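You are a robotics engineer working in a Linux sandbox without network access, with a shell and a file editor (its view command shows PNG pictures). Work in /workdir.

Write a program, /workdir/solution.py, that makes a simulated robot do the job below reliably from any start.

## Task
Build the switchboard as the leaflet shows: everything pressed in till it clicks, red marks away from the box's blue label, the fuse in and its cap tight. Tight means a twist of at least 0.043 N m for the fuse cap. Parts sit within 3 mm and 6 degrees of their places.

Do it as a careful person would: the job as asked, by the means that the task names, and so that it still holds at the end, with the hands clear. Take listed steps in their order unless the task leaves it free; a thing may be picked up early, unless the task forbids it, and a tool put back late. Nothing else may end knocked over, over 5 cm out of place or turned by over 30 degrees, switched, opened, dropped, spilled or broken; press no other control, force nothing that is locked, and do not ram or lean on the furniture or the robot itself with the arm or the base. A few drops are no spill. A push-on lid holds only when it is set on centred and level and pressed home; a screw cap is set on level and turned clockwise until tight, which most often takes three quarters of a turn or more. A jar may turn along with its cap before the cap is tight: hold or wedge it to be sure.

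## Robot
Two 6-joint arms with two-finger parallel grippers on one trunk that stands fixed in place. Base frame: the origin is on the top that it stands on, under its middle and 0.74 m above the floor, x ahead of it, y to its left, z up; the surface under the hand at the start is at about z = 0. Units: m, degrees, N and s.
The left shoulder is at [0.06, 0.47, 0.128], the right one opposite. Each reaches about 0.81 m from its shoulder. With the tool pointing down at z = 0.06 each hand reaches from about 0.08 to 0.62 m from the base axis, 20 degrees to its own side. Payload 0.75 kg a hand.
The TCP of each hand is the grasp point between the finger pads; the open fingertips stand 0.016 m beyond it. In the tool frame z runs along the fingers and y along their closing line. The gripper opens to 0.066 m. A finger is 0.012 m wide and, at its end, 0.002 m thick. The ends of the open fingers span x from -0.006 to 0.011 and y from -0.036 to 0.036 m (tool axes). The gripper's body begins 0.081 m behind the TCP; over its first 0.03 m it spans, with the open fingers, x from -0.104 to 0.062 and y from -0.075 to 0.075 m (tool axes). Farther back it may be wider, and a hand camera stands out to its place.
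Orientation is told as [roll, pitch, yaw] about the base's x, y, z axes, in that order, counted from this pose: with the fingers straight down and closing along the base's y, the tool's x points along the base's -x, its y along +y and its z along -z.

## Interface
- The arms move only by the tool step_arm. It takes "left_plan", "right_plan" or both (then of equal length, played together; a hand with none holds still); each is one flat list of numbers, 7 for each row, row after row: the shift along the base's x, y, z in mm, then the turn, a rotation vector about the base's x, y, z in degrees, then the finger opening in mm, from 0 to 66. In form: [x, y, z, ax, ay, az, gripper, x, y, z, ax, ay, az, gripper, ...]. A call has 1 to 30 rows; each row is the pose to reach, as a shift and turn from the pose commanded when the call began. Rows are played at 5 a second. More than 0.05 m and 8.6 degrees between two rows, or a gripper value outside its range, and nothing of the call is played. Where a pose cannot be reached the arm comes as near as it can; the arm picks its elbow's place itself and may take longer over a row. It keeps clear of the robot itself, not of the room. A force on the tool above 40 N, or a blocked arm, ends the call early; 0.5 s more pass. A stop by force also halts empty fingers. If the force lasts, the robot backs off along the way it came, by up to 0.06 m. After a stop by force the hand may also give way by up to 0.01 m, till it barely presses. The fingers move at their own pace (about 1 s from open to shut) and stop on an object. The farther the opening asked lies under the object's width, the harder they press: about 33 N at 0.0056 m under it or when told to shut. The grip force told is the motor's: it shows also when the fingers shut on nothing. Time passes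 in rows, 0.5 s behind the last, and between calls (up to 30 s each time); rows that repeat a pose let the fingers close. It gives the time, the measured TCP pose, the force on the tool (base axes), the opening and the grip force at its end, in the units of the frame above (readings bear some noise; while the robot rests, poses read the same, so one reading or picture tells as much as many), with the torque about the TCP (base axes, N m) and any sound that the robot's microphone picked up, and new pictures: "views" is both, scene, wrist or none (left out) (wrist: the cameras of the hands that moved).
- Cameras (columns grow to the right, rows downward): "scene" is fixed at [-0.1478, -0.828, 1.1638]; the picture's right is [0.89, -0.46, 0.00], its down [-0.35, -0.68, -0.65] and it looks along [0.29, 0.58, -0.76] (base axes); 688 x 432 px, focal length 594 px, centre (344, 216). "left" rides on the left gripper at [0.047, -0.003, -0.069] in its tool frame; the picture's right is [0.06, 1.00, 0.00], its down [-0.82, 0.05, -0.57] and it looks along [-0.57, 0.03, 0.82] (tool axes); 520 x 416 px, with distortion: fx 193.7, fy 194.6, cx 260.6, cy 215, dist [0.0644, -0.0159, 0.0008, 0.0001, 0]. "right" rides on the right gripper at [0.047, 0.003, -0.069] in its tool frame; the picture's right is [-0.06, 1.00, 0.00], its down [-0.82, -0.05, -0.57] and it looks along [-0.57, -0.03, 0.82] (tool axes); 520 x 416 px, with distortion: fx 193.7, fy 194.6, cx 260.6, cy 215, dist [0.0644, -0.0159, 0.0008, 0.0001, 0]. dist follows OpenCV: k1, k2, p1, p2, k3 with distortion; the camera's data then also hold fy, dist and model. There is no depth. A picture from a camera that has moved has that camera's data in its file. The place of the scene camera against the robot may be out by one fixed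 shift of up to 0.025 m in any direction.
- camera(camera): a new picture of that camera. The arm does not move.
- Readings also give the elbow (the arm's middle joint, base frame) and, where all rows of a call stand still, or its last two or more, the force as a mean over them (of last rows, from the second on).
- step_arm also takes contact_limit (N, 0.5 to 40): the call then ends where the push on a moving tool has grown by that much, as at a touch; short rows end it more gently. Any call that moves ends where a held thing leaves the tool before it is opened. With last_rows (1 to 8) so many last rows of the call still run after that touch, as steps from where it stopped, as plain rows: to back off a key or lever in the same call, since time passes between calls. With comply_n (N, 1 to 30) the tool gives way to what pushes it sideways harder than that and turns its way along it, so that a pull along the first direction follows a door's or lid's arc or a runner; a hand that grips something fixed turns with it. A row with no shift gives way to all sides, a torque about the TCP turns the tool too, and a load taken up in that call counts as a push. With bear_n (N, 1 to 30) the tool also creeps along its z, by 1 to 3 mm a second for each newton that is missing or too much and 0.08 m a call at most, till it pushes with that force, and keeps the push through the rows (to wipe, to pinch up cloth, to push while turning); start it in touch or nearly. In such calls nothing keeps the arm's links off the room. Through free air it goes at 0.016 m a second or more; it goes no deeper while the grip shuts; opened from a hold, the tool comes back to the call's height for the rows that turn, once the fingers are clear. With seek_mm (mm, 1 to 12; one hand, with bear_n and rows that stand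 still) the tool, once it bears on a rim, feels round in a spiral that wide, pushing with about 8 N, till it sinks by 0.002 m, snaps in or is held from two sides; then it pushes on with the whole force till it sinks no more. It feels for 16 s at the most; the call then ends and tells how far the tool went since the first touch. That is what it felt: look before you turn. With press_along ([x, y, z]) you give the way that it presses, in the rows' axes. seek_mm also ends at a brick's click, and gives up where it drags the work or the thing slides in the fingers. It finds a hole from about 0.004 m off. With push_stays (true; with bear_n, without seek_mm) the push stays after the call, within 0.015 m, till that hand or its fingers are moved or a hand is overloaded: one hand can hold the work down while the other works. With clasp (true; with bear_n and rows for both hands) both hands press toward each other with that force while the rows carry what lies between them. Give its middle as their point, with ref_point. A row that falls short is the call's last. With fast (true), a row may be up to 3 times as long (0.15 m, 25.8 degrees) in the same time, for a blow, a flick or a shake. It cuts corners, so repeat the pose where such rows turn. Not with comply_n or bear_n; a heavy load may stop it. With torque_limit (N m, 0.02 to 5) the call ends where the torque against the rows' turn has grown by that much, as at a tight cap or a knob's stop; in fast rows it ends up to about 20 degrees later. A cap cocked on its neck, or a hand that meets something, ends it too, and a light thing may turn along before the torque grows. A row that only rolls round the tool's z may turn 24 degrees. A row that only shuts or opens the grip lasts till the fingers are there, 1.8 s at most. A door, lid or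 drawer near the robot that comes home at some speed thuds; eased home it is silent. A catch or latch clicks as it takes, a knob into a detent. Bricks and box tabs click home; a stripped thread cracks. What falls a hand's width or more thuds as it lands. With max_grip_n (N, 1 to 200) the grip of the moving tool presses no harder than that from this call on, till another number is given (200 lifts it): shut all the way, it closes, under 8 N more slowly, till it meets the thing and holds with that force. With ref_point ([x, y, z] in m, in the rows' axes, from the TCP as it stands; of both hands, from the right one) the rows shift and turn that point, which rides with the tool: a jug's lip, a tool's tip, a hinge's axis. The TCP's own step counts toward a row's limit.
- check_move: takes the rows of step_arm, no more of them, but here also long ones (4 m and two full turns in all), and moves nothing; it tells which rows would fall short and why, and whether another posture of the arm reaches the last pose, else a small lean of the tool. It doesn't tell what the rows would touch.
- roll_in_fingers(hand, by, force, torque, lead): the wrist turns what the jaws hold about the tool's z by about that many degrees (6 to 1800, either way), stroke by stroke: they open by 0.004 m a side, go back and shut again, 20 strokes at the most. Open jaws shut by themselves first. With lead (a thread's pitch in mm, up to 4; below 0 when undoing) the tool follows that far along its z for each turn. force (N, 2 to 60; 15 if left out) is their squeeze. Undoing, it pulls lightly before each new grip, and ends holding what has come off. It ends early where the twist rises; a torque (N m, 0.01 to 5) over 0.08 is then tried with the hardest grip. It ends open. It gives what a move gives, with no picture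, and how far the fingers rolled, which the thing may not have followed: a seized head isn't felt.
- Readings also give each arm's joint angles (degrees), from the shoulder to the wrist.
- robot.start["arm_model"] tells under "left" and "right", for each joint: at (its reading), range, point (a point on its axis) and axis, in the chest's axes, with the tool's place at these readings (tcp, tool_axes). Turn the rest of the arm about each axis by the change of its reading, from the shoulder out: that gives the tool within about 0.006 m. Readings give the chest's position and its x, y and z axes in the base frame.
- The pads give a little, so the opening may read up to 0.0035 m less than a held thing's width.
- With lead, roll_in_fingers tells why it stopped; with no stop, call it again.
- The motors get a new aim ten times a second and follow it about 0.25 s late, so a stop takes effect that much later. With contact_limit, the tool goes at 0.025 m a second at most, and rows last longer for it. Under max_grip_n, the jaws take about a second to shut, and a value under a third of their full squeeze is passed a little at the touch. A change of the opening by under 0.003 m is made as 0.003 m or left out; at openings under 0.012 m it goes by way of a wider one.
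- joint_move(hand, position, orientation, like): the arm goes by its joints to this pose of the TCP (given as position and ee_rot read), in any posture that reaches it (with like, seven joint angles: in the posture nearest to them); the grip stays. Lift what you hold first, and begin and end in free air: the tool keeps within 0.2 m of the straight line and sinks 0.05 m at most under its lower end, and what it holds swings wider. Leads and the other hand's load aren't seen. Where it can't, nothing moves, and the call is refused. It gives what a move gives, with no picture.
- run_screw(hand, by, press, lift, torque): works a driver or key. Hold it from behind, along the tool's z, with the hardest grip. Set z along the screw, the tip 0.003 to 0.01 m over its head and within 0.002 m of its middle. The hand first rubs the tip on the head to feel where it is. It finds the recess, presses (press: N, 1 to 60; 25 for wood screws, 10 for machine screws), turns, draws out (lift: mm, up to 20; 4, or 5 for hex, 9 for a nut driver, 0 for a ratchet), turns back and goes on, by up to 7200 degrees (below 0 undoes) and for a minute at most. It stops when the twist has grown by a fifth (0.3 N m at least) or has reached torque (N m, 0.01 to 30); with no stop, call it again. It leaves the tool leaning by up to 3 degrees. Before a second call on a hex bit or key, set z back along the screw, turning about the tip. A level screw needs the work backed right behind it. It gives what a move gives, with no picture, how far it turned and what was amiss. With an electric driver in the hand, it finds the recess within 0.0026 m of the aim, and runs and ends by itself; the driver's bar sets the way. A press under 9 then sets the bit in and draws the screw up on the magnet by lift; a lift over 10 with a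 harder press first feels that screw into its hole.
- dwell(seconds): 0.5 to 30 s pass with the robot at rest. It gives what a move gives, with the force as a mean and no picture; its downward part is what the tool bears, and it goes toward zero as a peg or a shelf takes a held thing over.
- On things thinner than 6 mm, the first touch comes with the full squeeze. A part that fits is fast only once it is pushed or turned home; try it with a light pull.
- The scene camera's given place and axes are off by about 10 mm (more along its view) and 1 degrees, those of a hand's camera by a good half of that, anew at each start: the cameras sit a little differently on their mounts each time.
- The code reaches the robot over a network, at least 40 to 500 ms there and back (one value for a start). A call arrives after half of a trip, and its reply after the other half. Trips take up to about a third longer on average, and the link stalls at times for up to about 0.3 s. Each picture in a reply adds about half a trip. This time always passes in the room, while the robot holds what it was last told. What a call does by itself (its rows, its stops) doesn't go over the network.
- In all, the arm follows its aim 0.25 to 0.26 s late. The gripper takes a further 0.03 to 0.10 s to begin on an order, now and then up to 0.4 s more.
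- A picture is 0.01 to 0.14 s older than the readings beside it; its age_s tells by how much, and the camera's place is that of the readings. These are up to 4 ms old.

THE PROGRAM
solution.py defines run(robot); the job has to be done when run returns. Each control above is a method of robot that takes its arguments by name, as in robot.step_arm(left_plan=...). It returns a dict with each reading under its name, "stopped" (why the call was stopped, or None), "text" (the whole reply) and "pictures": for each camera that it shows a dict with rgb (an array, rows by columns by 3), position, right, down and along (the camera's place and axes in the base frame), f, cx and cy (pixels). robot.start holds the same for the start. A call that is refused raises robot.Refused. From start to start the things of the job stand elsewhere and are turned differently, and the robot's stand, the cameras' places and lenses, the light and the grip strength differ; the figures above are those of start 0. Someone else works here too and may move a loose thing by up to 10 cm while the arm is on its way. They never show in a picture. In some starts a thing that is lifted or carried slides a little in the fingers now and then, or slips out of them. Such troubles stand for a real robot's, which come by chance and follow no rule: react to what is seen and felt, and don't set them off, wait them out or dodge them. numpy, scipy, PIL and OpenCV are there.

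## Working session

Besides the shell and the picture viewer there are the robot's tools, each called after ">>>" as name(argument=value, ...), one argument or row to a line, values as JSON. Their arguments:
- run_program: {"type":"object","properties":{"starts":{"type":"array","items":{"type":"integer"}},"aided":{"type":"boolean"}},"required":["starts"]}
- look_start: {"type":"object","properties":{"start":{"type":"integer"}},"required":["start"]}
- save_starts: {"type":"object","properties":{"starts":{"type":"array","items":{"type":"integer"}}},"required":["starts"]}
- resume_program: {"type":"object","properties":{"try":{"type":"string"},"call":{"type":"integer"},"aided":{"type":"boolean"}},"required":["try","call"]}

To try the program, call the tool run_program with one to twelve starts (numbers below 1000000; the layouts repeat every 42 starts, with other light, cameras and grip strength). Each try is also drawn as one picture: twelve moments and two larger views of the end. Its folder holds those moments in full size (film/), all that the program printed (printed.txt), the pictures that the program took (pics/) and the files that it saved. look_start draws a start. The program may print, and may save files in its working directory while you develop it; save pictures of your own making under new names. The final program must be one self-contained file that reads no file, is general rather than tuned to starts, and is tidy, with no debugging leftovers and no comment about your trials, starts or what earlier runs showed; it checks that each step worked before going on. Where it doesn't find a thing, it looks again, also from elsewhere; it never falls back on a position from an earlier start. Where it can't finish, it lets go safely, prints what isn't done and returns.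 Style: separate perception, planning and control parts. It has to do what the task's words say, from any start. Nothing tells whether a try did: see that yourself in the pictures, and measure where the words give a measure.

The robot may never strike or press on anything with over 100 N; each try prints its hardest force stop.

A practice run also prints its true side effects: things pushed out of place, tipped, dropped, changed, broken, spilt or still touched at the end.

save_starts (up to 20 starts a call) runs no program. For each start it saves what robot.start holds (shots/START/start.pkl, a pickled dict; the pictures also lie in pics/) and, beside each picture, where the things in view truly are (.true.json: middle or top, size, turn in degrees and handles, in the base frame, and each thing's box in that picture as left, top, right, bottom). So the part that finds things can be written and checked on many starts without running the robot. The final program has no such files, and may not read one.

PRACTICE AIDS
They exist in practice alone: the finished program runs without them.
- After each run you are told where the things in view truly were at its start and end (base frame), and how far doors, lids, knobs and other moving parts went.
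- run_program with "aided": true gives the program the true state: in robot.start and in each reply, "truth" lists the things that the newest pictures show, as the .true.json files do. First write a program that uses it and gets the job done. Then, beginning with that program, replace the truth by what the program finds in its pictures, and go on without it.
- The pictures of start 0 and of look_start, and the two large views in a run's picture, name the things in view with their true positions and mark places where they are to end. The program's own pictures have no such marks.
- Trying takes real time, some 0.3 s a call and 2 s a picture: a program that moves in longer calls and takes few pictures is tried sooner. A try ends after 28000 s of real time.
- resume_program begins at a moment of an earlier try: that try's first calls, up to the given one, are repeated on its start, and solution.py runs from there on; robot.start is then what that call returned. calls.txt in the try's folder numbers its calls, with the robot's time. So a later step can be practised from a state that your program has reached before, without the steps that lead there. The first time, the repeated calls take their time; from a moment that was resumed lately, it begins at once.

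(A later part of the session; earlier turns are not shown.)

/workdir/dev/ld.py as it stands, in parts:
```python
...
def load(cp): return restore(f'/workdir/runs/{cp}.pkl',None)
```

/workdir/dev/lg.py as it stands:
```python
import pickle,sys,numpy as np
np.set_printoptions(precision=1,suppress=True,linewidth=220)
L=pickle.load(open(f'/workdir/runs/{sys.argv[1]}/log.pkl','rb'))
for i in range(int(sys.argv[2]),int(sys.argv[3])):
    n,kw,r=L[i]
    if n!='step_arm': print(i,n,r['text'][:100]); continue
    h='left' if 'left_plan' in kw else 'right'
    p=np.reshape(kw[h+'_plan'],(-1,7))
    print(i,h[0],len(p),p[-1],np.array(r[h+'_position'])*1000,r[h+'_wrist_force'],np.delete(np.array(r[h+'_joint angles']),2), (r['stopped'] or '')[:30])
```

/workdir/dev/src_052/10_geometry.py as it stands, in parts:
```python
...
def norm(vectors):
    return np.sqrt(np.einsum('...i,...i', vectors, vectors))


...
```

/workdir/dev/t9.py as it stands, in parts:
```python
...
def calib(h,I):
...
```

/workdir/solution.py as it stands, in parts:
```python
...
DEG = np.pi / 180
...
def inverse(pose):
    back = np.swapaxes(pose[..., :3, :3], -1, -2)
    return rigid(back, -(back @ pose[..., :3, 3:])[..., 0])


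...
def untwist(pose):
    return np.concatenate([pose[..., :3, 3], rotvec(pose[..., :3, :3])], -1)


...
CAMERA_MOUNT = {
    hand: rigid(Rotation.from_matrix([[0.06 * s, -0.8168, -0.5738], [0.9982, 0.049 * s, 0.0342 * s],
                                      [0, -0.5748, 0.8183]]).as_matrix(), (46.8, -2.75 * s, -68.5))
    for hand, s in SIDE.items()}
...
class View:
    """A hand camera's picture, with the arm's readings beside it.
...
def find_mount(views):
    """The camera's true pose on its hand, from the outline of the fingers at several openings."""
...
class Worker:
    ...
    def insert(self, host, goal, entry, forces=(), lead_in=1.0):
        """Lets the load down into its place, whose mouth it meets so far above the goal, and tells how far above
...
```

```bash
cd /workdir; grep -n "SEATED 1 " runs/053_start358/notes.txt; awk '/SEATED 1 /{f=1} f{print}' runs/053_start358/notes.txt | grep -v "route\|check \|cpu" | cut -c1-190 | head -90
```

```text
117:[198 p55]   SEATED 1 socket True [0.04 0.04 0.15 0.06 0.09 0.08]
[198 p55]   SEATED 1 socket True [0.04 0.04 0.15 0.06 0.09 0.08]
[198 p55] CHECKPOINT 12 call 198
[201 p56]    mark 2.77 2.24
[201 p56]   inspect switch 158.70 104.41
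[201 p56]   plan switch 14.44 [('l', 0, 32, 0.9), ('l', 18, 52, 1.5), ('l', 18, 0, 0.0), ('l', 1, 0, 0.0)] 16 4
[203 p57]   take switch 16 True [ 0.09  0.08 -0.2   0.01 -0.21  0.08]
[205 p58]   take switch 0 True [ 0.2   0.07 -0.38  0.02 -0.41  0.11]
[207 p58]   grip [-0.09 -0.29  0.64] opening 43.80 45.00
[209 p59]   held [-0.46  0.54  0.36  0.27  1.45  0.07]
[209 p59]   plan switch 7.92 [('l', 26, 53, 1.9), ('l', 26, 0, 0.0), ('l', 1, 0, 0.0)] 15 3
[215 p60]   set down [-0.71  0.22  0.25  0.09  0.26  0.11]
[217 p61]   plan switch 6.02 [('l', 0, 0, 0.0), ('l', 1, 0, 0.0)] 2 2
[219 p62]    measure switch False score 0.39 len 280 in 0.90 shown 1.00 d [ 0.13 -0.65  1.45  0.49 -0.22  0.07]
[219 p62]   take switch 16 True [-2.02 -0.84  0.04 -0.01 -0.03 -0.09]
[221 p63]   take switch 0 True [-2.22 -0.86  0.1  -0.07 -0.08 -0.05]
[223 p63]   grip [-0.05 -0.26  0.4 ] opening 0.00 45.00
[226 p64]    measure switch False score 0.43 len 280 in 0.82 shown 1.00 d [ 1.5   8.58  0.05 -0.06  0.02 -0.45]
[226 p64] TROUBLE the grip on the switch is wrong
[227 p64]   plan switch 6.15 [('l', 0, 0, 0.0), ('l', 1, 0, 0.1)] 2 4
[230 p65]    measure switch False score 0.41 len 277 in 0.64 shown 1.00 d [ 1.08  0.85 -0.98 -0.1   0.51 -0.12]
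[230 p65]   take switch 16 False [-0.03  0.09 -0.01  0.    0.01  0.03]
[230 p65] TROUBLE the switch is not clearly seen
[231 p65]   SEARCH switch [357.15 237.72   0.  ] [[361.0, 252.0, 17.0], [344.0, 160.0, 12.0], [-66.0, -228.0, 17.0], [-56.0, 185.0, 12.0], [-54.0, 119.0, 17.0], [558.0, 125.0, 22.0], [551.0,
[233 p66]   adopt? fuse holder True [352. 252.  18.] score 0.78 in 0.87 around 0.78 shown 1.00 0
[233 p66]   plan switch 6.02 [('l', 0, 0, 0.0), ('l', 1, 0, 0.0)] 2 2
[236 p67]   take switch 16 True [-0.7  -0.2   0.04 -0.01  0.05 -0.02]
[238 p68]   take switch 0 True [-0.84 -0.29  0.1  -0.07  0.05 -0.11]
[240 p68]   grip [-0.26  0.87  0.22] opening 0.00 45.00
[243 p69]    SLID switch True 0.31 0.79 [ 4.34 19.51 -0.16  1.34 -5.8  -1.82]
[243 p69] TROUBLE the grip on the switch is wrong
[244 p69]   plan switch 6.03 [('l', 0, 5, 0.0), ('l', 1, 0, 0.0)] 2 2
[246 p70]    SLID switch True 0.81 1.00 [-3.15 -0.84  1.1  -1.35  6.47  0.5 ]
[246 p70]   take switch 16 True [-1.47 -0.74  1.36 -1.15  3.47  0.34]
[248 p71]   take switch 0 True [-2.22 -0.93  1.08 -1.62  4.99  0.24]
[251 p71]   grip [ 0.13 -0.51  0.1 ] opening 0.00 45.00
[254 p72]    measure switch False score 0.30 len 274 in 0.59 shown 1.00 d [ 1.16  4.62 -0.63  0.06  0.16 -0.53]
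[254 p72] TROUBLE the grip on the switch is wrong
[255 p72]   SEARCH switch [343.07 268.1    0.  ] [[359.0, 252.0, 18.0], [344.0, 160.0, 12.0], [-66.0, -228.0, 17.0], [-56.0, 185.0, 12.0], [-54.0, 119.0, 17.0], [558.0, 125.0, 22.0], [551.0,
[258 p73]   adopt? fuse holder True [334. 288.  18.] score 0.72 in 0.87 around 0.78 shown 1.00 0
[258 p73]   plan switch 6.02 [('l', 0, 0, 0.0), ('l', 1, 0, 0.0)] 2 2
[261 p74]   take switch 16 True [-0.39 -0.44  0.03 -0.    0.01 -0.17]
[263 p75]   take switch 0 True [-0.52 -0.58  0.09 -0.06 -0.02 -0.15]
[265 p75]   grip [0.31 0.52 0.13] opening 0.00 45.00
[268 p76]    SLID switch True 0.30 0.81 [ 3.46 16.33  0.07  0.89 -6.22 -2.29]
[268 p76] TROUBLE the grip on the switch is wrong
[269 p76]   plan switch 6.03 [('l', 0, 5, 0.0), ('l', 1, 0, 0.0)] 2 2
[271 p77]    SLID switch True 0.81 0.98 [-1.42  0.24  0.82  0.27  3.4   0.36]
[271 p77]   take switch 16 True [-1.84 -0.03  0.63  0.19  4.33  0.27]
[273 p78]   take switch 0 True [-2.12 -0.6   0.44 -1.18  4.85  0.37]
[275 p78]   grip [ 0.47  0.79 -0.52] opening 0.00 45.00
[278 p79]    SLID switch True 0.34 0.81 [ 0.6  14.82  0.28  0.02  0.65 -1.91]
[278 p79] TROUBLE the grip on the switch is wrong
[279 p79]   SEARCH switch [321.39 314.85   0.  ] [[359.0, 252.0, 18.0], [553.0, 238.0, 22.0], [344.0, 160.0, 12.0], [-66.0, -228.0, 17.0], [-56.0, 185.0, 12.0], [-54.0, 119.0, 17.0], [558.0,
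[282 p80]   adopt? fuse holder True [322. 316.  18.] score 0.77 in 0.87 around 0.78 shown 1.00 0
[282 p80]   plan switch 6.02 [('l', 0, 0, 0.0), ('l', 1, 0, 0.0)] 2 2
[285 p81]   take switch 16 True [-0.34 -0.72  0.02 -0.03  0.01 -0.16]
[287 p82]   take switch 0 True [-0.33 -0.93  0.06 -0.14 -0.01 -0.15]
[289 p82]   grip [-0.11  0.67 -0.15] opening 0.00 45.00
[292 p83]    measure switch False score 0.32 len 280 in 0.66 shown 1.00 d [ 2.03  6.81 -0.95 -0.06  0.14 -1.72]
[292 p83] TROUBLE the grip on the switch is wrong
[293 p83]   plan switch 6.16 [('l', 0, 0, 0.0), ('l', 1, 0, 0.2)] 2 4
[296 p84]    SLID switch True 0.34 0.99 [ 2.42 20.6  -2.02 -2.94  0.69 -2.6 ]
[296 p84]   take switch 16 True [ 2.3  20.7  -2.01 -2.83  0.73 -2.56]
[296 p84]   plan switch 6.02 [('l', 0, 3, 0.0), ('l', 1, 0, 0.0)] 2 2
[299 p85]   take switch 16 True [ 0.04  0.03  1.25  2.29 -0.26  0.56]
[301 p86]   take switch 0 True [ 0.04 -0.18  1.53  2.12 -0.42  0.67]
[303 p86]   grip [-0.18 -0.6  -0.49] opening 0.00 45.00
[306 p87]    SLID switch True 0.45 0.82 [ 5.3  16.35  0.18  2.24 -8.72 -1.3 ]
[306 p87] TROUBLE the grip on the switch is wrong
[307 p87]   SEARCH switch [314.74 351.9   -0.  ] [[359.0, 252.0, 18.0], [553.0, 238.0, 22.0], [344.0, 160.0, 12.0], [322.0, 330.0, 19.0], [-66.0, -228.0, 17.0], [-56.0, 185.0, 12.0], [-54.0,
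[309 p88]   adopt? fuse holder True [311. 350.  18.] score 0.77 in 0.87 around 0.80 shown 1.00 0
[309 p88]   plan switch 6.02 [('l', 0, 0, 0.0), ('l', 1, 0, 0.0)] 2 2
[311 p89]   take switch 16 True [ 0.13 -0.46 -0.01 -0.04  0.05 -0.13]
[313 p90]   take switch 0 True [ 0.06 -0.46 -0.   -0.14  0.04 -0.11]
[315 p90]   grip [-0.16  0.66 -0.33] opening 0.00 45.00
[318 p91]    SLID switch True 0.45 0.80 [ 1.46 16.09 -0.3   0.04  0.17 -1.48]
[318 p91] TROUBLE the grip on the switch is wrong
[319 p91]   plan switch 6.02 [('l', 0, 1, 0.0), ('l', 1, 0, 0.0)] 2 2
[321 p92]    measure fuse holder False score 0.38 len 354 in 0.96 shown 1.00 d [-0.42  0.1  -0.28 -0.35  0.52  0.05]
[321 p92]    measure fuse holder False score 0.45 len 370 in 0.93 shown 1.00 d [-1.96  0.34 -0.42 -1.31  0.16  0.25]
[321 p92]   take switch 16 True [ 0.19  0.13 -0.31  0.32 -0.47 -0.08]
[323 p93]   take switch 0 True [ 0.32 -0.17 -0.21 -0.3  -0.76 -0.08]
[325 p93]   grip [0.79 0.3  0.08] opening 0.00 45.00
[328 p94]    measure fuse holder False score 0.41 len 330 in 0.95 shown 1.00 d [ 0.72 -0.29  0.09 -0.45  0.26 -0.14]
[328 p94]    SLID switch True 0.46 1.00 [ 2.76 15.17  1.53 -2.3  -0.96  0.03]
[328 p94] TROUBLE the grip on the switch is wrong
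[329 p94]   SEARCH switch [303.49 380.92   0.  ] [[359.0, 252.0, 18.0], [553.0, 238.0, 22.0], [319.0, 335.0, 19.0], [344.0, 160.0, 12.0], [-66.0, -228.0, 17.0], [-56.0, 185.0, 12.0], [-54.0,
[331 p95]   adopt? fuse holder True [303. 381.  18.] score 0.82 in 0.87 around 0.83 shown 1.00 0
[331 p95]   plan switch 6.02 [('l', 0, 0, 0.0), ('l', 1, 0, 0.0)] 2 2
[333 p96]    measure fuse holder False score 0.43 len 283 in 0.96 shown 1.00 d [ 0.02  0.21 -0.18 -0.03  0.05  0.31]
```

```bash
cd /workdir; dev/pp 053_start358 217 219 221 226 238 243; python dev/lg.py 053_start358 217 227 | cut -c1-250
```

```text
217 l 1 [ 0.  0.  0.  0.  0.  0. 59.] [372.6 240.   74.4] [1.8, -0.4, -0.1] [  20.6   31.8   86.1   32.1   97.  -138.4] 
218 l 13 [-12.1 -15.4  12.8  24.  -47.1   0.8  59. ] [360.8 225.7  88.1] [-0.1, 1.8, -0.7] [  42.4    9.8  105.3   -7.1   63.6 -107. ] 
219 l 1 [ 0.  0.  0.  0.  0.  0. 59.] [360.9 225.6  88.2] [-0.9, 0.7, -1.3] [  42.4    9.8  105.3   -7.1   63.6 -107. ] 
220 l 5 [ -1.7  -2.5 -23.9  -0.1   0.1  -0.3  59. ] [359.4 224.3  64.9] [0.5, -0.4, 0.9] [  42.7   11.8  107.3   -7.5   59.6 -106.2] 
221 l 1 [ 0.  0.  0.  0.  0.  0. 59.] [359.4 224.3  65. ] [1.8, -0.9, -0.4] [  42.7   11.8  107.3   -7.5   59.6 -106.2] 
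222 l 5 [ -0.6  -0.8 -15.9  -0.1  -0.   -0.2  59. ] [357.9 222.7  49.5] [-1.3, 0.6, -0.9] [  42.8   13.2  108.8   -7.3   56.7 -105.8] 
223 l 2 [0. 0. 0. 0. 0. 0. 0.] [358.7 220.6  51.6] [0.0, -1.3, 0.7] [  43.1   13.   108.6   -7.6   56.4 -105.7] 
224 l 2 [ 0.  0.  0.  0.  0.  0. 59.] [357.8 220.7  50.7] [1.9, -2.7, 0.4] [  43.    13.   108.7   -7.3   56.4 -106. ] 
225 l 7 [ 0.1 -1.1 42.  -0.3 -0.4  0.1 59. ] [358.4 221.   91.2] [2.6, -1.5, 0.1] [  43.     9.4  105.1   -6.9   63.5 -106.8] 
226 l 1 [ 0.  0.  0.  0.  0.  0. 59.] [358.3 221.   91.2] [1.7, -1.3, 0.2] [  43.     9.4  105.1   -6.9   63.5 -106.8] 
```

View /workdir/m1.png

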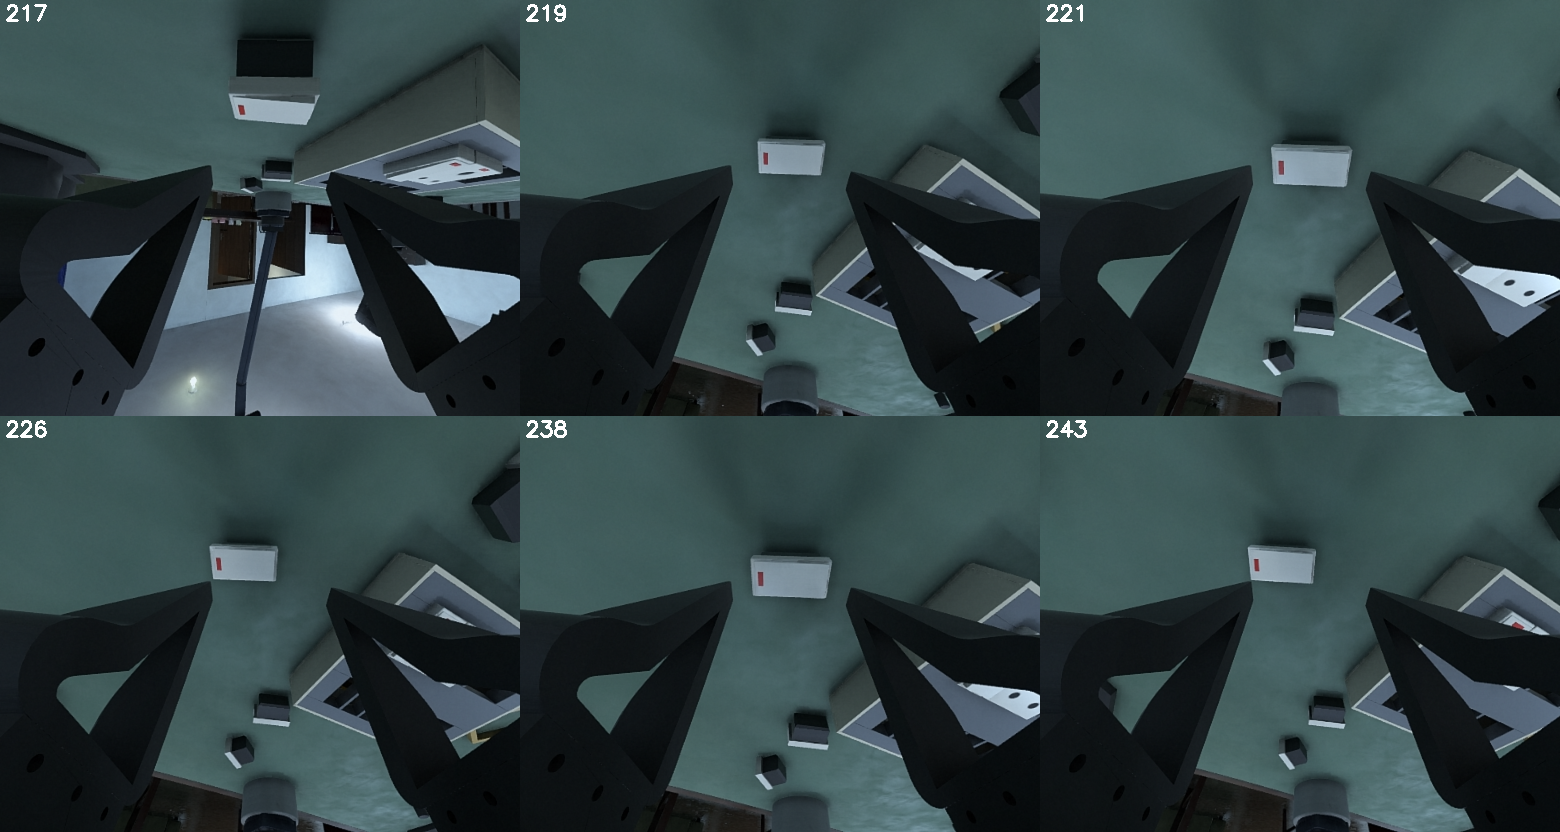

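```bash
cd /workdir; grep -n "mount\|fix_box" runs/053_start358/notes.txt | head; awk '/CHECKPOINT 14/{f=1} f{print} /SEATED 0/{exit}' runs/053_start358/notes.txt | grep -v "route\|check \|cpu" | cut -c1-190 | head -50; sed -n 1,110p src/40_planning*
```

```text
1:[6 p3] left mount [ -0.11  21.22 -14.26   3.33  -2.77   0.79] 0.42
2:[14 p6] right mount [ 4.95  4.6  12.9   0.27  0.49 -0.19] 0.94
3:[85 p32]   fix_box [0.74, 0.73, 0.77, 0.83]
4:[85 p32]   fix_box [0.89, 0.89, 0.89]
5:[85 p32]   fix_box [0.87, 0.87, 0.72]
6:[85 p32]   fix_box [0.69, 0.67, 0.69]
7:[85 p32]   fix_box [0.87, 0.87, 0.87]
8:[85 p32]   fix_box [0.95, 0.95, 0.45]
9:[85 p32]   fix_box [0.84, 0.82, 0.83]
10:[85 p32]   fix_box [0.72, 0.72, 0.89]
[85 p32] CHECKPOINT 14 call 85
[87 p33]    measure box False score 0.48 len 1810 in 0.61 shown 0.92 d [ 1.81  0.43 -1.03 -0.09 -1.63  0.07]
[87 p33]    measure frame False score 0.00 len 0 in 0.26 shown 0.25 d [-0.94  0.14  2.68  0.33  0.48 -0.13]
[87 p33]    measure fuse holder False score 0.19 len 171 in 0.68 shown 1.00 d [-1.71  0.25 -3.44  0.31  0.35  0.19]
[87 p33]    measure fuse holder False score 0.31 len 175 in 0.87 shown 1.00 d [ 4.88  1.62 -0.06  1.32  1.42  0.14]
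[87 p33]    measure switch False score 0.26 len 218 in 0.30 shown 1.00 d [ 0.92  2.57 -3.88  0.18  0.   -0.09]
[87 p33]    measure switch False score 0.07 len 136 in 0.48 shown 0.90 d [ 0.3  -1.3   1.31  0.42 -0.12 -0.33]
[87 p33]   adopt? fuse holder True [212. 133.  11.] score 0.54 in 0.91 around 0.83 shown 1.00 1
[87 p33]   adopt? fuse holder True [313. 239.   9.] score 0.74 in 0.83 around 0.78 shown 1.00 1
[87 p33]   adopt? fuse holder True [392. 270.  10.] score 0.87 in 0.88 around 0.76 shown 0.94 1
[87 p33]   inspect switch 21.91 15.69
[87 p33]   plan switch 14.23 [('l', 0, 32, 0.7), ('l', 20, 52, 1.5), ('l', 20, 0, 0.0), ('l', 1, 0, 0.0)] 16 4
[89 p34]   take switch 16 True [ 0.2  -2.43 -1.76  0.37 -0.27  0.04]
[91 p35]   take switch 0 True [ 0.31 -2.22 -1.55  0.26 -0.47  0.04]
[93 p35]   grip [-0.12  0.54 -0.21] opening 43.80 45.00
[95 p36]   held [-0.17  0.51 -0.66  0.12  1.6   0.58]
[95 p36]   plan switch 8.04 [('l', 29, 54, 2.0), ('l', 29, 0, 0.0), ('l', 1, 0, 0.0)] 15 3
[97 p37]    measure box False score 0.52 len 164 in 0.46 shown 0.33 d [ 0.05  2.17 -1.91 -0.02  0.31  0.35]
[97 p37]    measure fuse holder False score 0.17 len 137 in 0.70 shown 0.90 d [ 2.9   1.85  2.93  1.56  0.33 -0.26]
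[97 p37]    measure fuse holder False score 0.35 len 160 in 0.81 shown 0.98 d [ 6.29  0.61  1.92  2.42  0.93 -1.22]
[97 p37]    measure pilot light False score 0.16 len 99 in 0.57 shown 0.87 d [-0.92 -0.83  1.17 -0.52 -0.47 -0.03]
[100 p37]   set down [ 0.03 -0.83 -0.16 -0.07  0.15  0.11]
[102 p38]    measure fuse holder False score 0.08 len 91 in 0.61 shown 0.80 d [ 1.01 -1.52  0.89  0.16  0.34 -0.11]
[102 p38]    measure fuse holder False score 0.32 len 161 in 0.77 shown 0.94 d [ 0.41 -1.56 -3.08  4.39  0.91  0.22]
[102 p38]    measure fuse holder False score 0.38 len 171 in 0.84 shown 0.97 d [ 2.33 -3.81  0.59  0.5   0.99 -0.34]
[102 p38]    measure pilot light False score 0.42 len 101 in 0.78 shown 0.98 d [-0.2  -4.15  4.5  -2.19  0.01  0.43]
[102 p38]   plan switch 6.00 [('l', 0, 0, 0.0), ('l', 1, 0, 0.0)] 2 2
[105 p39]    measure switch False score 0.21 len 273 in 0.67 shown 1.00 d [-0.09  0.12 -2.4  -0.05 -0.18  0.17]
[105 p39]    measure switch False score 0.17 len 272 in 0.59 shown 1.00 d [ 1.86 -0.1  -1.85  0.05 -0.02 -1.94]
[105 p39]   adopt? fuse holder True [282. 232.  15.] score 0.73 in 0.85 around 0.93 shown 1.00 1
[105 p39]   take switch 16 False [ 0.33 -0.38  0.02  0.03  0.03  0.05]
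[105 p39] TROUBLE the switch is not where or what it seemed
[106 p39]   plan switch 6.00 [('l', 0, 0, 0.0), ('l', 1, 0, 0.0)] 2 2
[108 p40]   take switch 16 True [-0.12 -0.01 -0.03  0.    0.36 -0.09]
[110 p41]   take switch 0 True [-0.12  0.07 -0.01 -0.01  0.62 -0.08]
[112 p41]   grip [-0.02  0.54 -0.04] opening 41.90 45.00
[114 p42]   held [-1.05 -0.41 -0.75 -0.04  0.59  1.13]
[114 p42]   plan switch 0.48 [('l', 1, 0, 0.5)] 1 1
[117 p43]    measure fuse holder False score 0.29 len 348 in 0.92 shown 0.99 d [ 8.19 -3.71  8.56 -0.02  1.06 -0.38]
[119 p44]   align [-0.49 -0.03  0.62 -0.06  0.01 -0.14] [-0.04 -0.18  0.22 -0.09 -0.06 -0.06] True
[127 p44]   insert [0. 0. 0.] [ 0.23  0.81  3.42  0.28 -0.18 -0.21]
[128 p44]    bear 14 [-0.3  0.9  9.5] [-0.83 -0.14  0.42]
[129 p44]   inserted [ 0.15  0.07  0.63 -0.02  0.12 -0.2 ]
[129 p44]   let go at 5.63
[132 p45]   rest [-0.09 -0.04  6.59 -0.04 -0.05 -0.07]
[132 p45]   face switch [[0.0, -149.0], [-150.0, -150.0], [-150.0, -150.0], [-150.0, -150.0]] 0
[143 p46]    bear 10 [-2.2  0.8  9.7] [ -0.73   0.4  -12.79]
[144 p46]    bear 15 [ 0.5 -0.7 16. ] [ -1.65   0.08 -14.75]
[145 p46]    bear 20 [ 2.7 -2.2 16.9] [ -1.36  -0.19 -18.3 ]
[146 p46]     heard heard: snap
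# ======================================================================================================
# Planning
# ======================================================================================================

HOVER, JAW_ROOM = 40.0, 14.0
LEAFLET_SLOPE = 1.42


class Grips:
    """Ways to pinch a part: the tool's poses in the part's frame, the widths, and what speaks against each.

    A pinch is its middle, the closing line, the width, how far the tips reach past the middle, and its cost.
    Sheltered ones lie under an overhang, and can't be reached from the part's top.
    """

    def __init__(self, pinches, sheltered=()):
        poses, widths, costs = [], [], []
        for number, (middle, closing, width, depth, cost) in enumerate([*pinches, *sheltered]):
            first = X if abs(closing[2]) > 0.9 else -Z
            for across in (closing, -closing):
                along = turn(np.arange(48)[:, None] * 7.5 * DEG * across) @ first
                if number >= len(pinches):
                    along = along[along[:, 2] > -0.1]
                rotation = np.stack([np.cross(across, along), np.broadcast_to(across, along.shape), along], -1)
                poses += list(rigid(rotation, middle + depth * along) @ shift(-TIP))
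                widths += [width] * len(along)
                costs += [cost] * len(along)
        self.poses, self.widths, self.costs = np.array(poses), np.array(widths), np.array(costs)


def module_grips(kind):
    half, top = SHAPES[kind].high[0], min(SHAPES[kind].high[2], 34)
    pinches = [((0, 0, 26.5), Y, 45, 6, 0), ((0, 0, 26.5), X, 2 * half, 3.5, 1)]
    pinches += [((0, y, 26.5), X, 2 * half, 3.5, 5) for y in both(17)]
    if kind in WIDE:
        pinches += [((x, 0, 26.5), Y, 45, 5, 5) for x in both(17)]
    else:
        pinches += [((0, y, top / 2), Z, top, 5, 4 + abs(y) / 5) for y in (0, -14, 14)]
    return Grips(pinches, [((0, 0, 11), Y, 38.2, 6, 2)] + [((0, y, 9), X, 2 * half - 3.4, 3.5, 8) for y in both(11)])


def round_pinches(height, width, depth, cost=0):
    return [((0, 0, height), turn(angle * DEG * Z) @ X, width, depth, cost) for angle in range(0, 180, 15)]


GRIPS = {kind: module_grips(kind) for kind in NARROW + WIDE}
GRIPS.update({
    'frame': Grips([((x, 0, 4), Y, 58.6, depth, abs(x) / 20 + cost) for x in (0, -25, 25, -50, 50)
                    for depth, cost in ((2.6, 0), (1.5, 5), (-0.5, 9))]
                   + [((x, y, 4), Y, 6.4, 2, 14) for x in (0, -40, 40) for y in both(26.1)]
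                   + [((x, 0, 4), X, 6.3, depth, cost) for x in both(70.85) for depth, cost in ((2, 14), (-1.5, 18))]),
    'knob': Grips(round_pinches(9, 24.8, 4.5) + round_pinches(8, 24.8, 1, 4)[::2]),
    'fuse cap': Grips(round_pinches(11, 18.3, 5) + round_pinches(9, 18.3, 1.5, 4)[::2]),
    'fuse': Grips(round_pinches(26, 6, 2) + [((0, 0, z), Y, 6, -2, 4) for z in (6, 26)])})
TURNING_GRIPS = Grips([((0, 0, 12), Y, 18.3, 5.5, 0)]).poses[np.r_[0:5, 44:48]]
TURNING_STEP = 8 * DEG

# Parts are pressed with the shut fingertips, a frame with a fingertip on each long rim.
TIP_POKES, RIM_POKES = Grips(round_pinches(0, 0, 0)), Grips([((0, 0, 0), Y, 51, 0, 0)])


def hand_outline():
    """Points on a hand, with how they spread as the jaws open, the room they want and the least they need."""
    points, spreads = [], []
    for back in (0, 5, 11, 19, 30, 44, 60, 78):
        for x in np.linspace(TIP_REAR[0] + EDGE_REAR[0] * back, TIP_FRONT[0] + EDGE_FRONT[0] * back, 2 + back // 25):
            for y in (0, JAW_ROOM / 2 + 2 + EDGE_FRONT[1] * back):
                points += [(x, side * y, TIP[2] - back) for side in both(1)]
                spreads += both(0.5)
    body = lattice(np.linspace(-104, 62, 9), np.linspace(-75, 75, 9), (-81, -115))
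    rim = (np.abs(body[:, 0] + 21) > 82) | (np.abs(body[:, 1]) > 74)
    body = body[rim | ((body[:, 2] > -90) & (np.arange(len(body)) % 4 == 0))]
    points = np.concatenate([points, body, lattice([64], (-22, 0, 22), [-57]), rod(45, (-150, -190, -230), sides=8)])
    spreads = np.pad(spreads, (0, len(points) - len(spreads)))
    back = np.minimum(TIP[2] - points[:, 2], 96)
    return points, spreads, 3.5 + 0.25 * back, 0.7 + 0.04 * back


OUTLINE, OUTLINE_SPREAD, ROOM_WANTED, ROOM_NEEDED = hand_outline()


def hand_points(poses, widths):
    """The outlines of hands at these poses, their jaws about things of these widths."""
    return apply(poses, OUTLINE) + (np.reshape(widths, (-1, 1)) * OUTLINE_SPREAD)[..., None] * poses[:, None, :3, 1]


def off_the_table(poses, widths, most=9):
    """Hand poses, raised as far as they need to be to keep clear of the table."""
    lack = (ROOM_NEEDED + 0.3 - hand_points(poses, widths)[..., 2]).max(1, initial=0)
    return shift(np.minimum(lack, most)[:, None] * Z) @ poses


class Relief:
    """How high the unknown things on the table may be, from the lines of sight that end on the bare table."""

    CELL, CORNER, SIZE = 8.0, np.array([-240.0, -840, 0]), (145, 211, 46)
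    LEVELS = np.array([0, 8, 16, 28, 40, 56, 72, 96, 120, 152, 184, 224, 264, 304])

    def __init__(self):
        self.places = lattice(*[np.arange(count) for count in self.SIZE[:2]]) * self.CELL + self.CORNER[:2]
        self.heights = np.full(len(self.places), 330.0)
        self.bare = np.zeros(len(self.places), bool)
        self.distances, self.sides, self.open = np.full(self.SIZE, 100.0), (-500, 500), np.ones(self.SIZE[:2], bool)

    def carve(self, view, camera):
        table = cv2.erode((view.labels == TABLE).astype(np.uint8), np.ones((4, 4), np.uint8)).astype(np.int8)
        near = norm(self.places - camera[:2, 3]) < 2.2 * camera[2, 3]
        for level in self.LEVELS[self.LEVELS < camera[2, 3] - 20]:
            cells = np.flatnonzero(near & (self.heights > level))
            points = np.c_[self.places[cells], np.full(len(cells), level)]
```

```bash
cd /workdir; grep -h "mount" runs/0[345]*/notes.txt | sort -u | awk '{print $NF}' | sort -n | uniq -c | head -30 | tr '\n' ';'; grep "mount" runs/0[345]*/notes.txt | awk '$NF<0.8' | cut -c1-150; sed -n 236,285p src/30_vision*; dev/pp 053_start358 2 4 6 10 12 14
```

```text
      1 0.42;      1 0.82;      1 0.83;      1 0.84;      1 0.85;      1 0.86;      4 0.87;     10 0.88;     14 0.89;      7 0.90;     13 0.91;      9 0.92;     17 0.93;     23 0.94;     19 0.95;     42 0.96;     25 0.97;     21 0.98;     11 0.99;      1 1.00;runs/053_start358/notes.txt:[6 p3] left mount [ -0.11  21.22 -14.26   3.33  -2.77   0.79] 0.42
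        return -np.arctan(np.polyfit(along[rows], (weights @ across / weights.sum(1))[rows], 1)[0])


def find_mount(views):
    """The camera's true pose on its hand, from the outline of the fingers at several openings."""
    nominal, edges = CAMERA_MOUNT[views[0].hand], []
    for first, last, count in ((TIP_FRONT + 32 * EDGE_FRONT, TIP_FRONT, 24), (TIP_FRONT, TIP_REAR, 6),
                               (TIP_REAR, TIP_REAR + 45 * EDGE_REAR, 30)):
        edges += [(first + (last - first) * k / (count + 3), unit(last - first)) for k in range(2, count + 2)]
    points, steps = np.swapaxes(edges, 0, 1)
    steps = np.concatenate([steps, steps * (-1, 1, -1)])
    points = [np.concatenate([(points + view.opening / 2 * Y) * (1, side, 1) for side in (1, -1)]) for view in views]

    def mounted(error):
        return shift(error[..., :3]) @ nominal @ twist(error * (0, 0, 0, DEG, DEG, DEG))

    def outline(error):
        back = inverse(mounted(error))
        return [edge_normals(view, apply(back, p), steps @ back[:3, :3].T)[:2] for view, p in zip(views, points)]

    tries = np.pad(lattice(*[np.arange(-20, 21, 2)] * 3), ((0, 0), (0, 3)))
    worth = np.zeros(len(tries))
    for view, p, (_, normals) in zip(views, points, outline(np.zeros(6))):
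        light = np.minimum(np.log(cv2.GaussianBlur(view.image.mean(2), (0, 0), 2.5)), np.log(90))
        pixels = view.project(apply(inverse(mounted(tries)), p[::2]))
        outer, inner = (cv2.remap(light, (pixels + s * normals[::2]).astype(np.float32), None, cv2.INTER_LINEAR,
                                  borderMode=cv2.BORDER_REPLICATE) for s in (4, -4))
        worth += (outer - inner).sum(1)
    error = tries[worth.argmax()]
    for spread in (4, 3, 2, 1.5):
        marks = []
        for view, (pixels, normals) in zip(views, outline(error)):
            found, height = nearest_peaks(*edge_profiles(view, pixels, normals, np.full((len(pixels), 3), 50.0), 8), 0, spread)
            marks.append((pixels + found[:, None] * normals, normals, np.clip(height / 0.3, 0, 1)))

        def misses(trial):
            return np.concatenate([((pixels - mark) * normals).sum(1) * weight
                                   for (pixels, _), (mark, normals, weight) in zip(outline(trial), marks)]
                                  + [trial / (10, 10, 10, 1.2, 1.2, 1.2)])
        result = least_squares(misses, error, loss='cauchy', f_scale=0.15 * spread, max_nfev=12)
        error = result.x
    sharp = np.concatenate([weight for _, _, weight in marks]) > 0.5
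    return mounted(error), np.mean(sharp & (np.abs(result.fun[:-6]) < 0.6))


def match_template(view, labels, camera, shape, rest, seed, span):
    """The pose near a seed, resting so on the table, that explains the most pixels, and the area it explains."""
    corners = apply(rest, shape.corners)
    height, radius = corners[:, 2].max() * 0.85, norm(corners[:, :2]).max()
    cell = max(1.2, radius / 22)
```

View /workdir/m1.png

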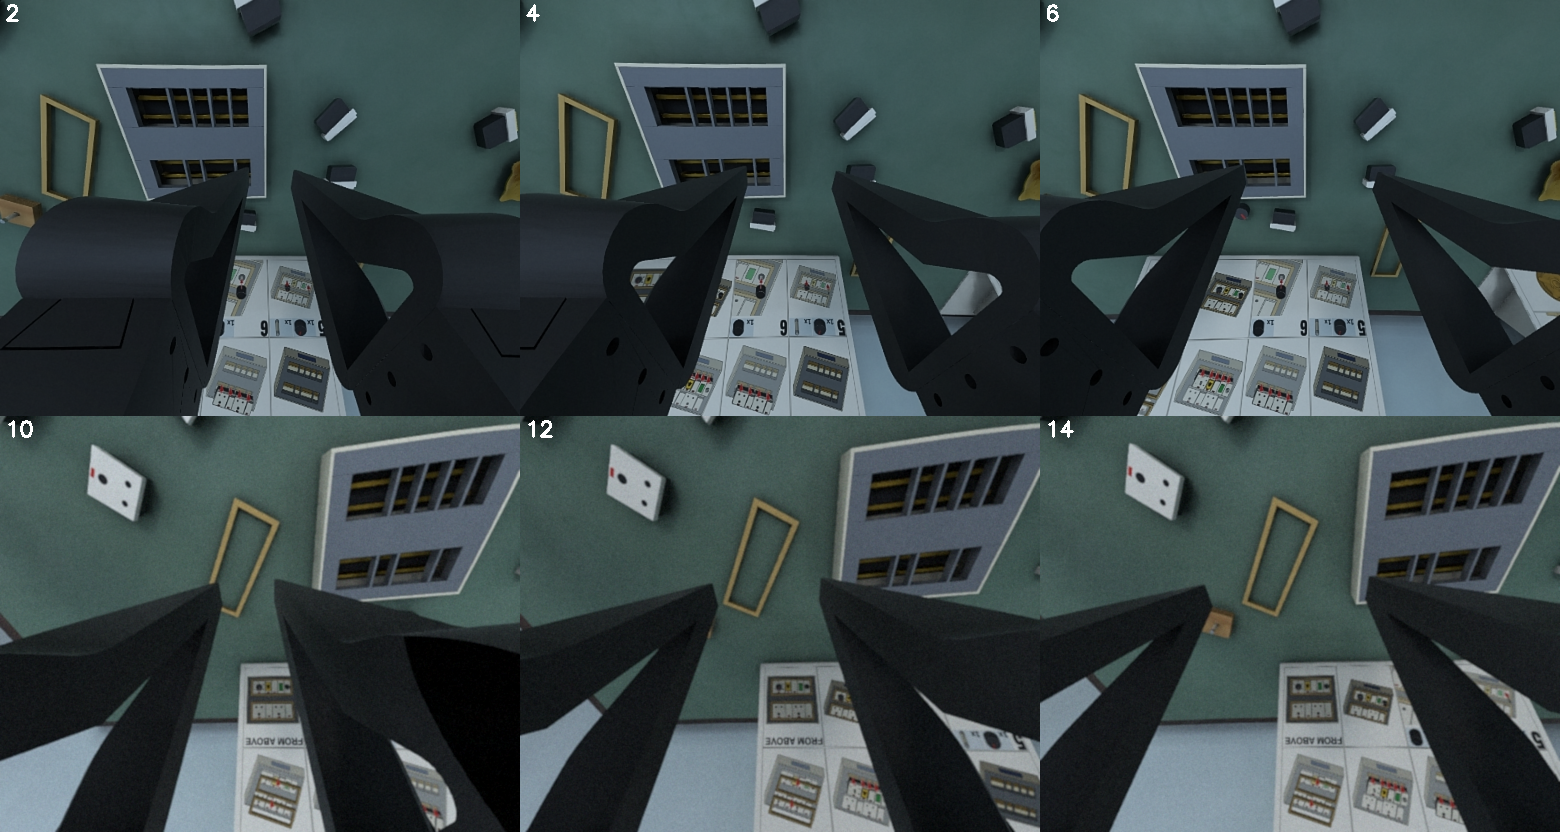

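```bash
cd /workdir; grep -h "mount" runs/0[345]*/notes.txt | sort -u | sed 's/.*mount \[//; s/\]//' > /tmp/m.txt; python - <<'E'
import numpy as np
m=np.loadtxt('/tmp/m.txt'); print(m.shape, m.mean(0).round(2), m.std(0).round(2), m.min(0), m.max(0)); print(np.sort(np.linalg.norm(m[:,:3],axis=1))[-12:].round(1))
E
grep -n "def view" -A12 src/50_control*; sed -n 1,40p dev/replay.py; cat dev/devtail.py | head -70
```

```text
(222, 7) [ 0.62  1.24 -0.2   0.05  0.03  0.11  0.94] [3.38 3.75 6.34 0.42 0.43 0.35 0.05] [ -9.2   -8.81 -14.26  -0.93  -2.77  -0.93   0.42] [10.4  21.22 14.83  3.33  0.98  1.08  1.  ]
[14.  14.1 14.2 14.5 14.6 14.6 14.8 15.8 16.2 16.7 17.2 25.6]
113:    def view(self):
114-        self.play([self.command], views='wrist')
115-        view = View(self.reply['pictures'][self.hand], self.hand, self.joints, self.opening, self.casts)
116-        self.casts = (self.casts + [view.cast])[:18]
117-        return view
"""replay(run, cp, until, fn): re-runs a try's own program on its logged replies."""
import os; os.environ['OMP_NUM_THREADS']=os.environ['OPENBLAS_NUM_THREADS']='1'
import pickle,cv2,sys
class Stop(BaseException): pass
def replay(run,cp,until,fn,source=None,first=0):
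    G={'__name__':'rp'}; exec(source or open(f'/workdir/runs/{run}/solution.py').read(),G)
    G['note']=lambda *a: print(f"[{G['DEV'].n}]",*[f'{x:.2f}' if isinstance(x,float) else x for x in a]) if G.get('SAY') else 0
    _v=G['Arm'].view
    def view(s): G['LAST']=_v(s); return G['LAST']
    G['Arm'].view=view
    L=pickle.load(open(f'/workdir/runs/{run}/log.pkl','rb'))
    def full(r):
        r=dict(r)
        if r.get('pictures'): r['pictures']={k:{**v,'rgb':cv2.imdecode(v['rgb'],1)} for k,v in r['pictures'].items()}
        return r
    class R:
        start=full(L[0][2]); Refused=RuntimeError
        def __getattr__(s,name):
            def call(**kw):
                if G['DEV'].n>=until: raise Stop
                G['DEV'].n+=1; return full(L[G['DEV'].n-first][2])
            return call
    job=G['restore'](f'/workdir/runs/{cp}.pkl' if '/' in cp else f'/workdir/runs/{run}/cp_{cp}.pkl',R()) if cp else G['Job'](R())
    try: fn(job,G)
    except Stop: pass
    return job,G
def draw(G,w,v,scale=3,things=None):
    np=G['np']; img=cv2.resize((255*np.clip(v.image[:,:,::-1]/220,0,1)**.6).astype(np.uint8),None,fx=scale,fy=scale,interpolation=cv2.INTER_CUBIC)
    for t in things or w.things:
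        if t.parent in G['HANDS'] and t.parent!=v.hand: continue
        M=w.in_camera(v,t); i,_=G['visible_edges'](v,t.shape,M,w.scene(v,[t]),w.camera(v)[2,:3])
        for p in v.project(G['apply'](M,t.shape.points[i])): cv2.circle(img,tuple(int(x) for x in ((p+.5)*scale-.5)*8),8,(0,255,255) if t.parent is None else (255,0,255),-1,cv2.LINE_AA,3)
    return img

def last_view(G,job):
    return G['LAST']
# ---------------- development only ----------------
import pickle, time as _time, os as _os, traceback as _tb
np.set_printoptions(suppress=True, linewidth=200, precision=2)
cv2.setNumThreads(1)
_LOG = []
_T0 = _time.process_time()
def note(*a):
    with open('notes.txt', 'a') as f: print(f'[{DEV.n} p{DEV.pics}]', *[f'{x:.2f}' if isinstance(x, (float, np.floating)) else x for x in a], file=f)
def extra(r):
    return ' | '.join(l for l in r['text'].split('\n') if not l.startswith(('left_', 'right_', 'chest', 'time_s', 'left joints', 'right joints')))[:400]
class DEV:
    n = 0; pics = 0; truth = []
class Tap:
    def __init__(s, robot):
        s._r = robot; s.start = robot.start; s.Refused = robot.Refused; DEV.truth = robot.start.get('truth', [])
        _LOG.append(('start', {}, s._slim(robot.start)))
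    def _slim(s, r):
        r = dict(r)
        if r.get('pictures'): r['pictures'] = {k: {**v, 'rgb': cv2.imencode('.png', np.ascontiguousarray(v['rgb']), [cv2.IMWRITE_PNG_COMPRESSION, 1])[1]} for k, v in r['pictures'].items()}
        return r
    def __getattr__(s, name):
        def call(**kw):
            r = getattr(s._r, name)(**kw); DEV.n += 1; DEV.pics += len(r.get('pictures') or {})
            if 'truth' in r and r.get('pictures'): DEV.truth = r['truth']
            _LOG.append((name, kw, s._slim(r))); return r
        return call
import sys as _sys, types as _types
def mm(T): return untwist(T)/[1,1,1,DEG,DEG,DEG]
def _register():
    m = _types.ModuleType('solmod'); _sys.modules['solmod'] = m
    for k, v in list(globals().items()):
        if isinstance(v, type) and v.__module__ in (__name__, 'solmod', 'builtins') and k[0].isupper():
            try: v.__module__ = 'solmod'; setattr(m, k, v)
            except TypeError: pass
class _P(pickle.Pickler):
    def persistent_id(s, o): return 'robot' if isinstance(o, Tap) else 'view' if isinstance(o, View) else None
def checkpoint(name, state):
    state.worker.troubles, keep = None, state.worker.troubles
    try: _checkpoint(name, state)
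    finally: state.worker.troubles = keep
def _checkpoint(name, state):
    _register(); note('CHECKPOINT', name, 'call', DEV.n)
    with open(f'cp_{name}.pkl', 'wb') as f: _P(f).dump((DEV.n, state))
def restore(path, robot):
    _register()
    class U(pickle.Unpickler):
        def persistent_load(s, p): return robot if p == 'robot' else None
    DEV.n, state = U(open(path, 'rb')).load(); return state
_run = run
def run(robot):
    try: _run(Tap(robot))
    except Exception: note('CRASH', _tb.format_exc()); print(_tb.format_exc()[-900:])
    finally:
        note('cpu', _time.process_time() - _T0); pickle.dump(_LOG, open('log.pkl', 'wb'))
VERBOSE = False
def fallen_case(world, views, kind):
    _register()
    class P(pickle.Pickler):
        def persistent_id(s, o): return 'view' if isinstance(o, View) and not any(o is v for v in views) else None
    with open(f'fallen_{DEV.n}.pkl', 'wb') as f: P(f).dump((DEV.truth, (world, views, kind)))
```

```bash
cd /workdir; cat > dev/t65.py <<'E'
# collects the calibration views of all runs
import glob,pickle,cv2,sys,os,numpy as np
out={}
for f in sorted(glob.glob('runs/0[345]*/log.pkl'))[::-1]:
    st=f.split('/')[1].split('_')[1]
    if (st,'left') in out: continue
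    L=pickle.load(open(f,'rb'))
    if len(L)<16: continue
    for hand in ('left','right'):
        v=[(r['pictures'][hand],r[hand+'_opening']) for n,kw,r in L[1:18] if r.get('pictures') and hand in r['pictures']][:3]
        if len(v)==3 and abs(v[0][1]-0.022)<0.004: out[st,hand]=v
pickle.dump(out,open('/tmp/calib.pkl','wb')); print(len(out))
E
python dev/t65.py; cat > dev/t66.py <<'E'
import os; os.environ['OMP_NUM_THREADS']=os.environ['OPENBLAS_NUM_THREADS']='1'
import pickle,sys,time; sys.path.insert(0,'/workdir')
import solution as S; from solution import *
C=pickle.load(open('/tmp/calib.pkl','rb'))
def views(key): return [View({**p,'rgb':cv2.imdecode(p['rgb'],1)},key[1],np.zeros(6),o*1000) for p,o in C[key]]
if __name__=='__main__':
  res={}
  for key in C:
    if len(sys.argv)>1 and key[0][5:] not in sys.argv[1:]: continue
    t=time.time(); m,q=S.find_mount(views(key)); n=CAMERA_MOUNT[key[1]]
    res[key]=np.r_[(m-n)[:3,3],untwist(inverse(n)@m)[3:]/DEG,q,time.time()-t]
    if len(sys.argv)>1 or q<0.84: print(key,res[key])
  a=np.array(list(res.values())); print(len(a),a.mean(0),a.std(0),a.min(0),a.max(0),sep='\n')
  if len(sys.argv)==1: pickle.dump(res,open('/tmp/calres.pkl','wb'))
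E
python dev/t66.py; cp /tmp/calres.pkl /tmp/calres0.pkl; grep -n "CAMERA_MOUNT" -B1 -A3 src/10_geo* | head -20
```

```text
196
('start358', 'left') [ -9.07   0.35 -23.73   3.28  -2.73   0.77   0.42   0.22]
('start232', 'left') [ 1.73 -1.79 -6.39 -0.32  0.41  0.    0.82  0.18]
('start3', 'left') [ 3.13 -0.44 -9.47 -0.55  0.01 -0.12  0.84  0.18]
196
[-0.84  0.47 -1.01  0.03  0.02  0.08  0.94  0.18]
[4.72 3.26 5.82 0.41 0.44 0.35 0.05 0.01]
[-11.67  -9.24 -23.73  -0.93  -2.73  -0.93   0.42   0.17]
[15.36 10.02 15.48  3.28  0.98  1.08  1.    0.22]
99-TIP = np.array([2.8, 0, 15.5])
100:CAMERA_MOUNT = {
101-    hand: rigid(Rotation.from_matrix([[0.06 * s, -0.8168, -0.5738], [0.9982, 0.049 * s, 0.0342 * s],
102-                                      [0, -0.5748, 0.8183]]).as_matrix(), (46.8, -2.75 * s, -68.5))
103-    for hand, s in SIDE.items()}
```

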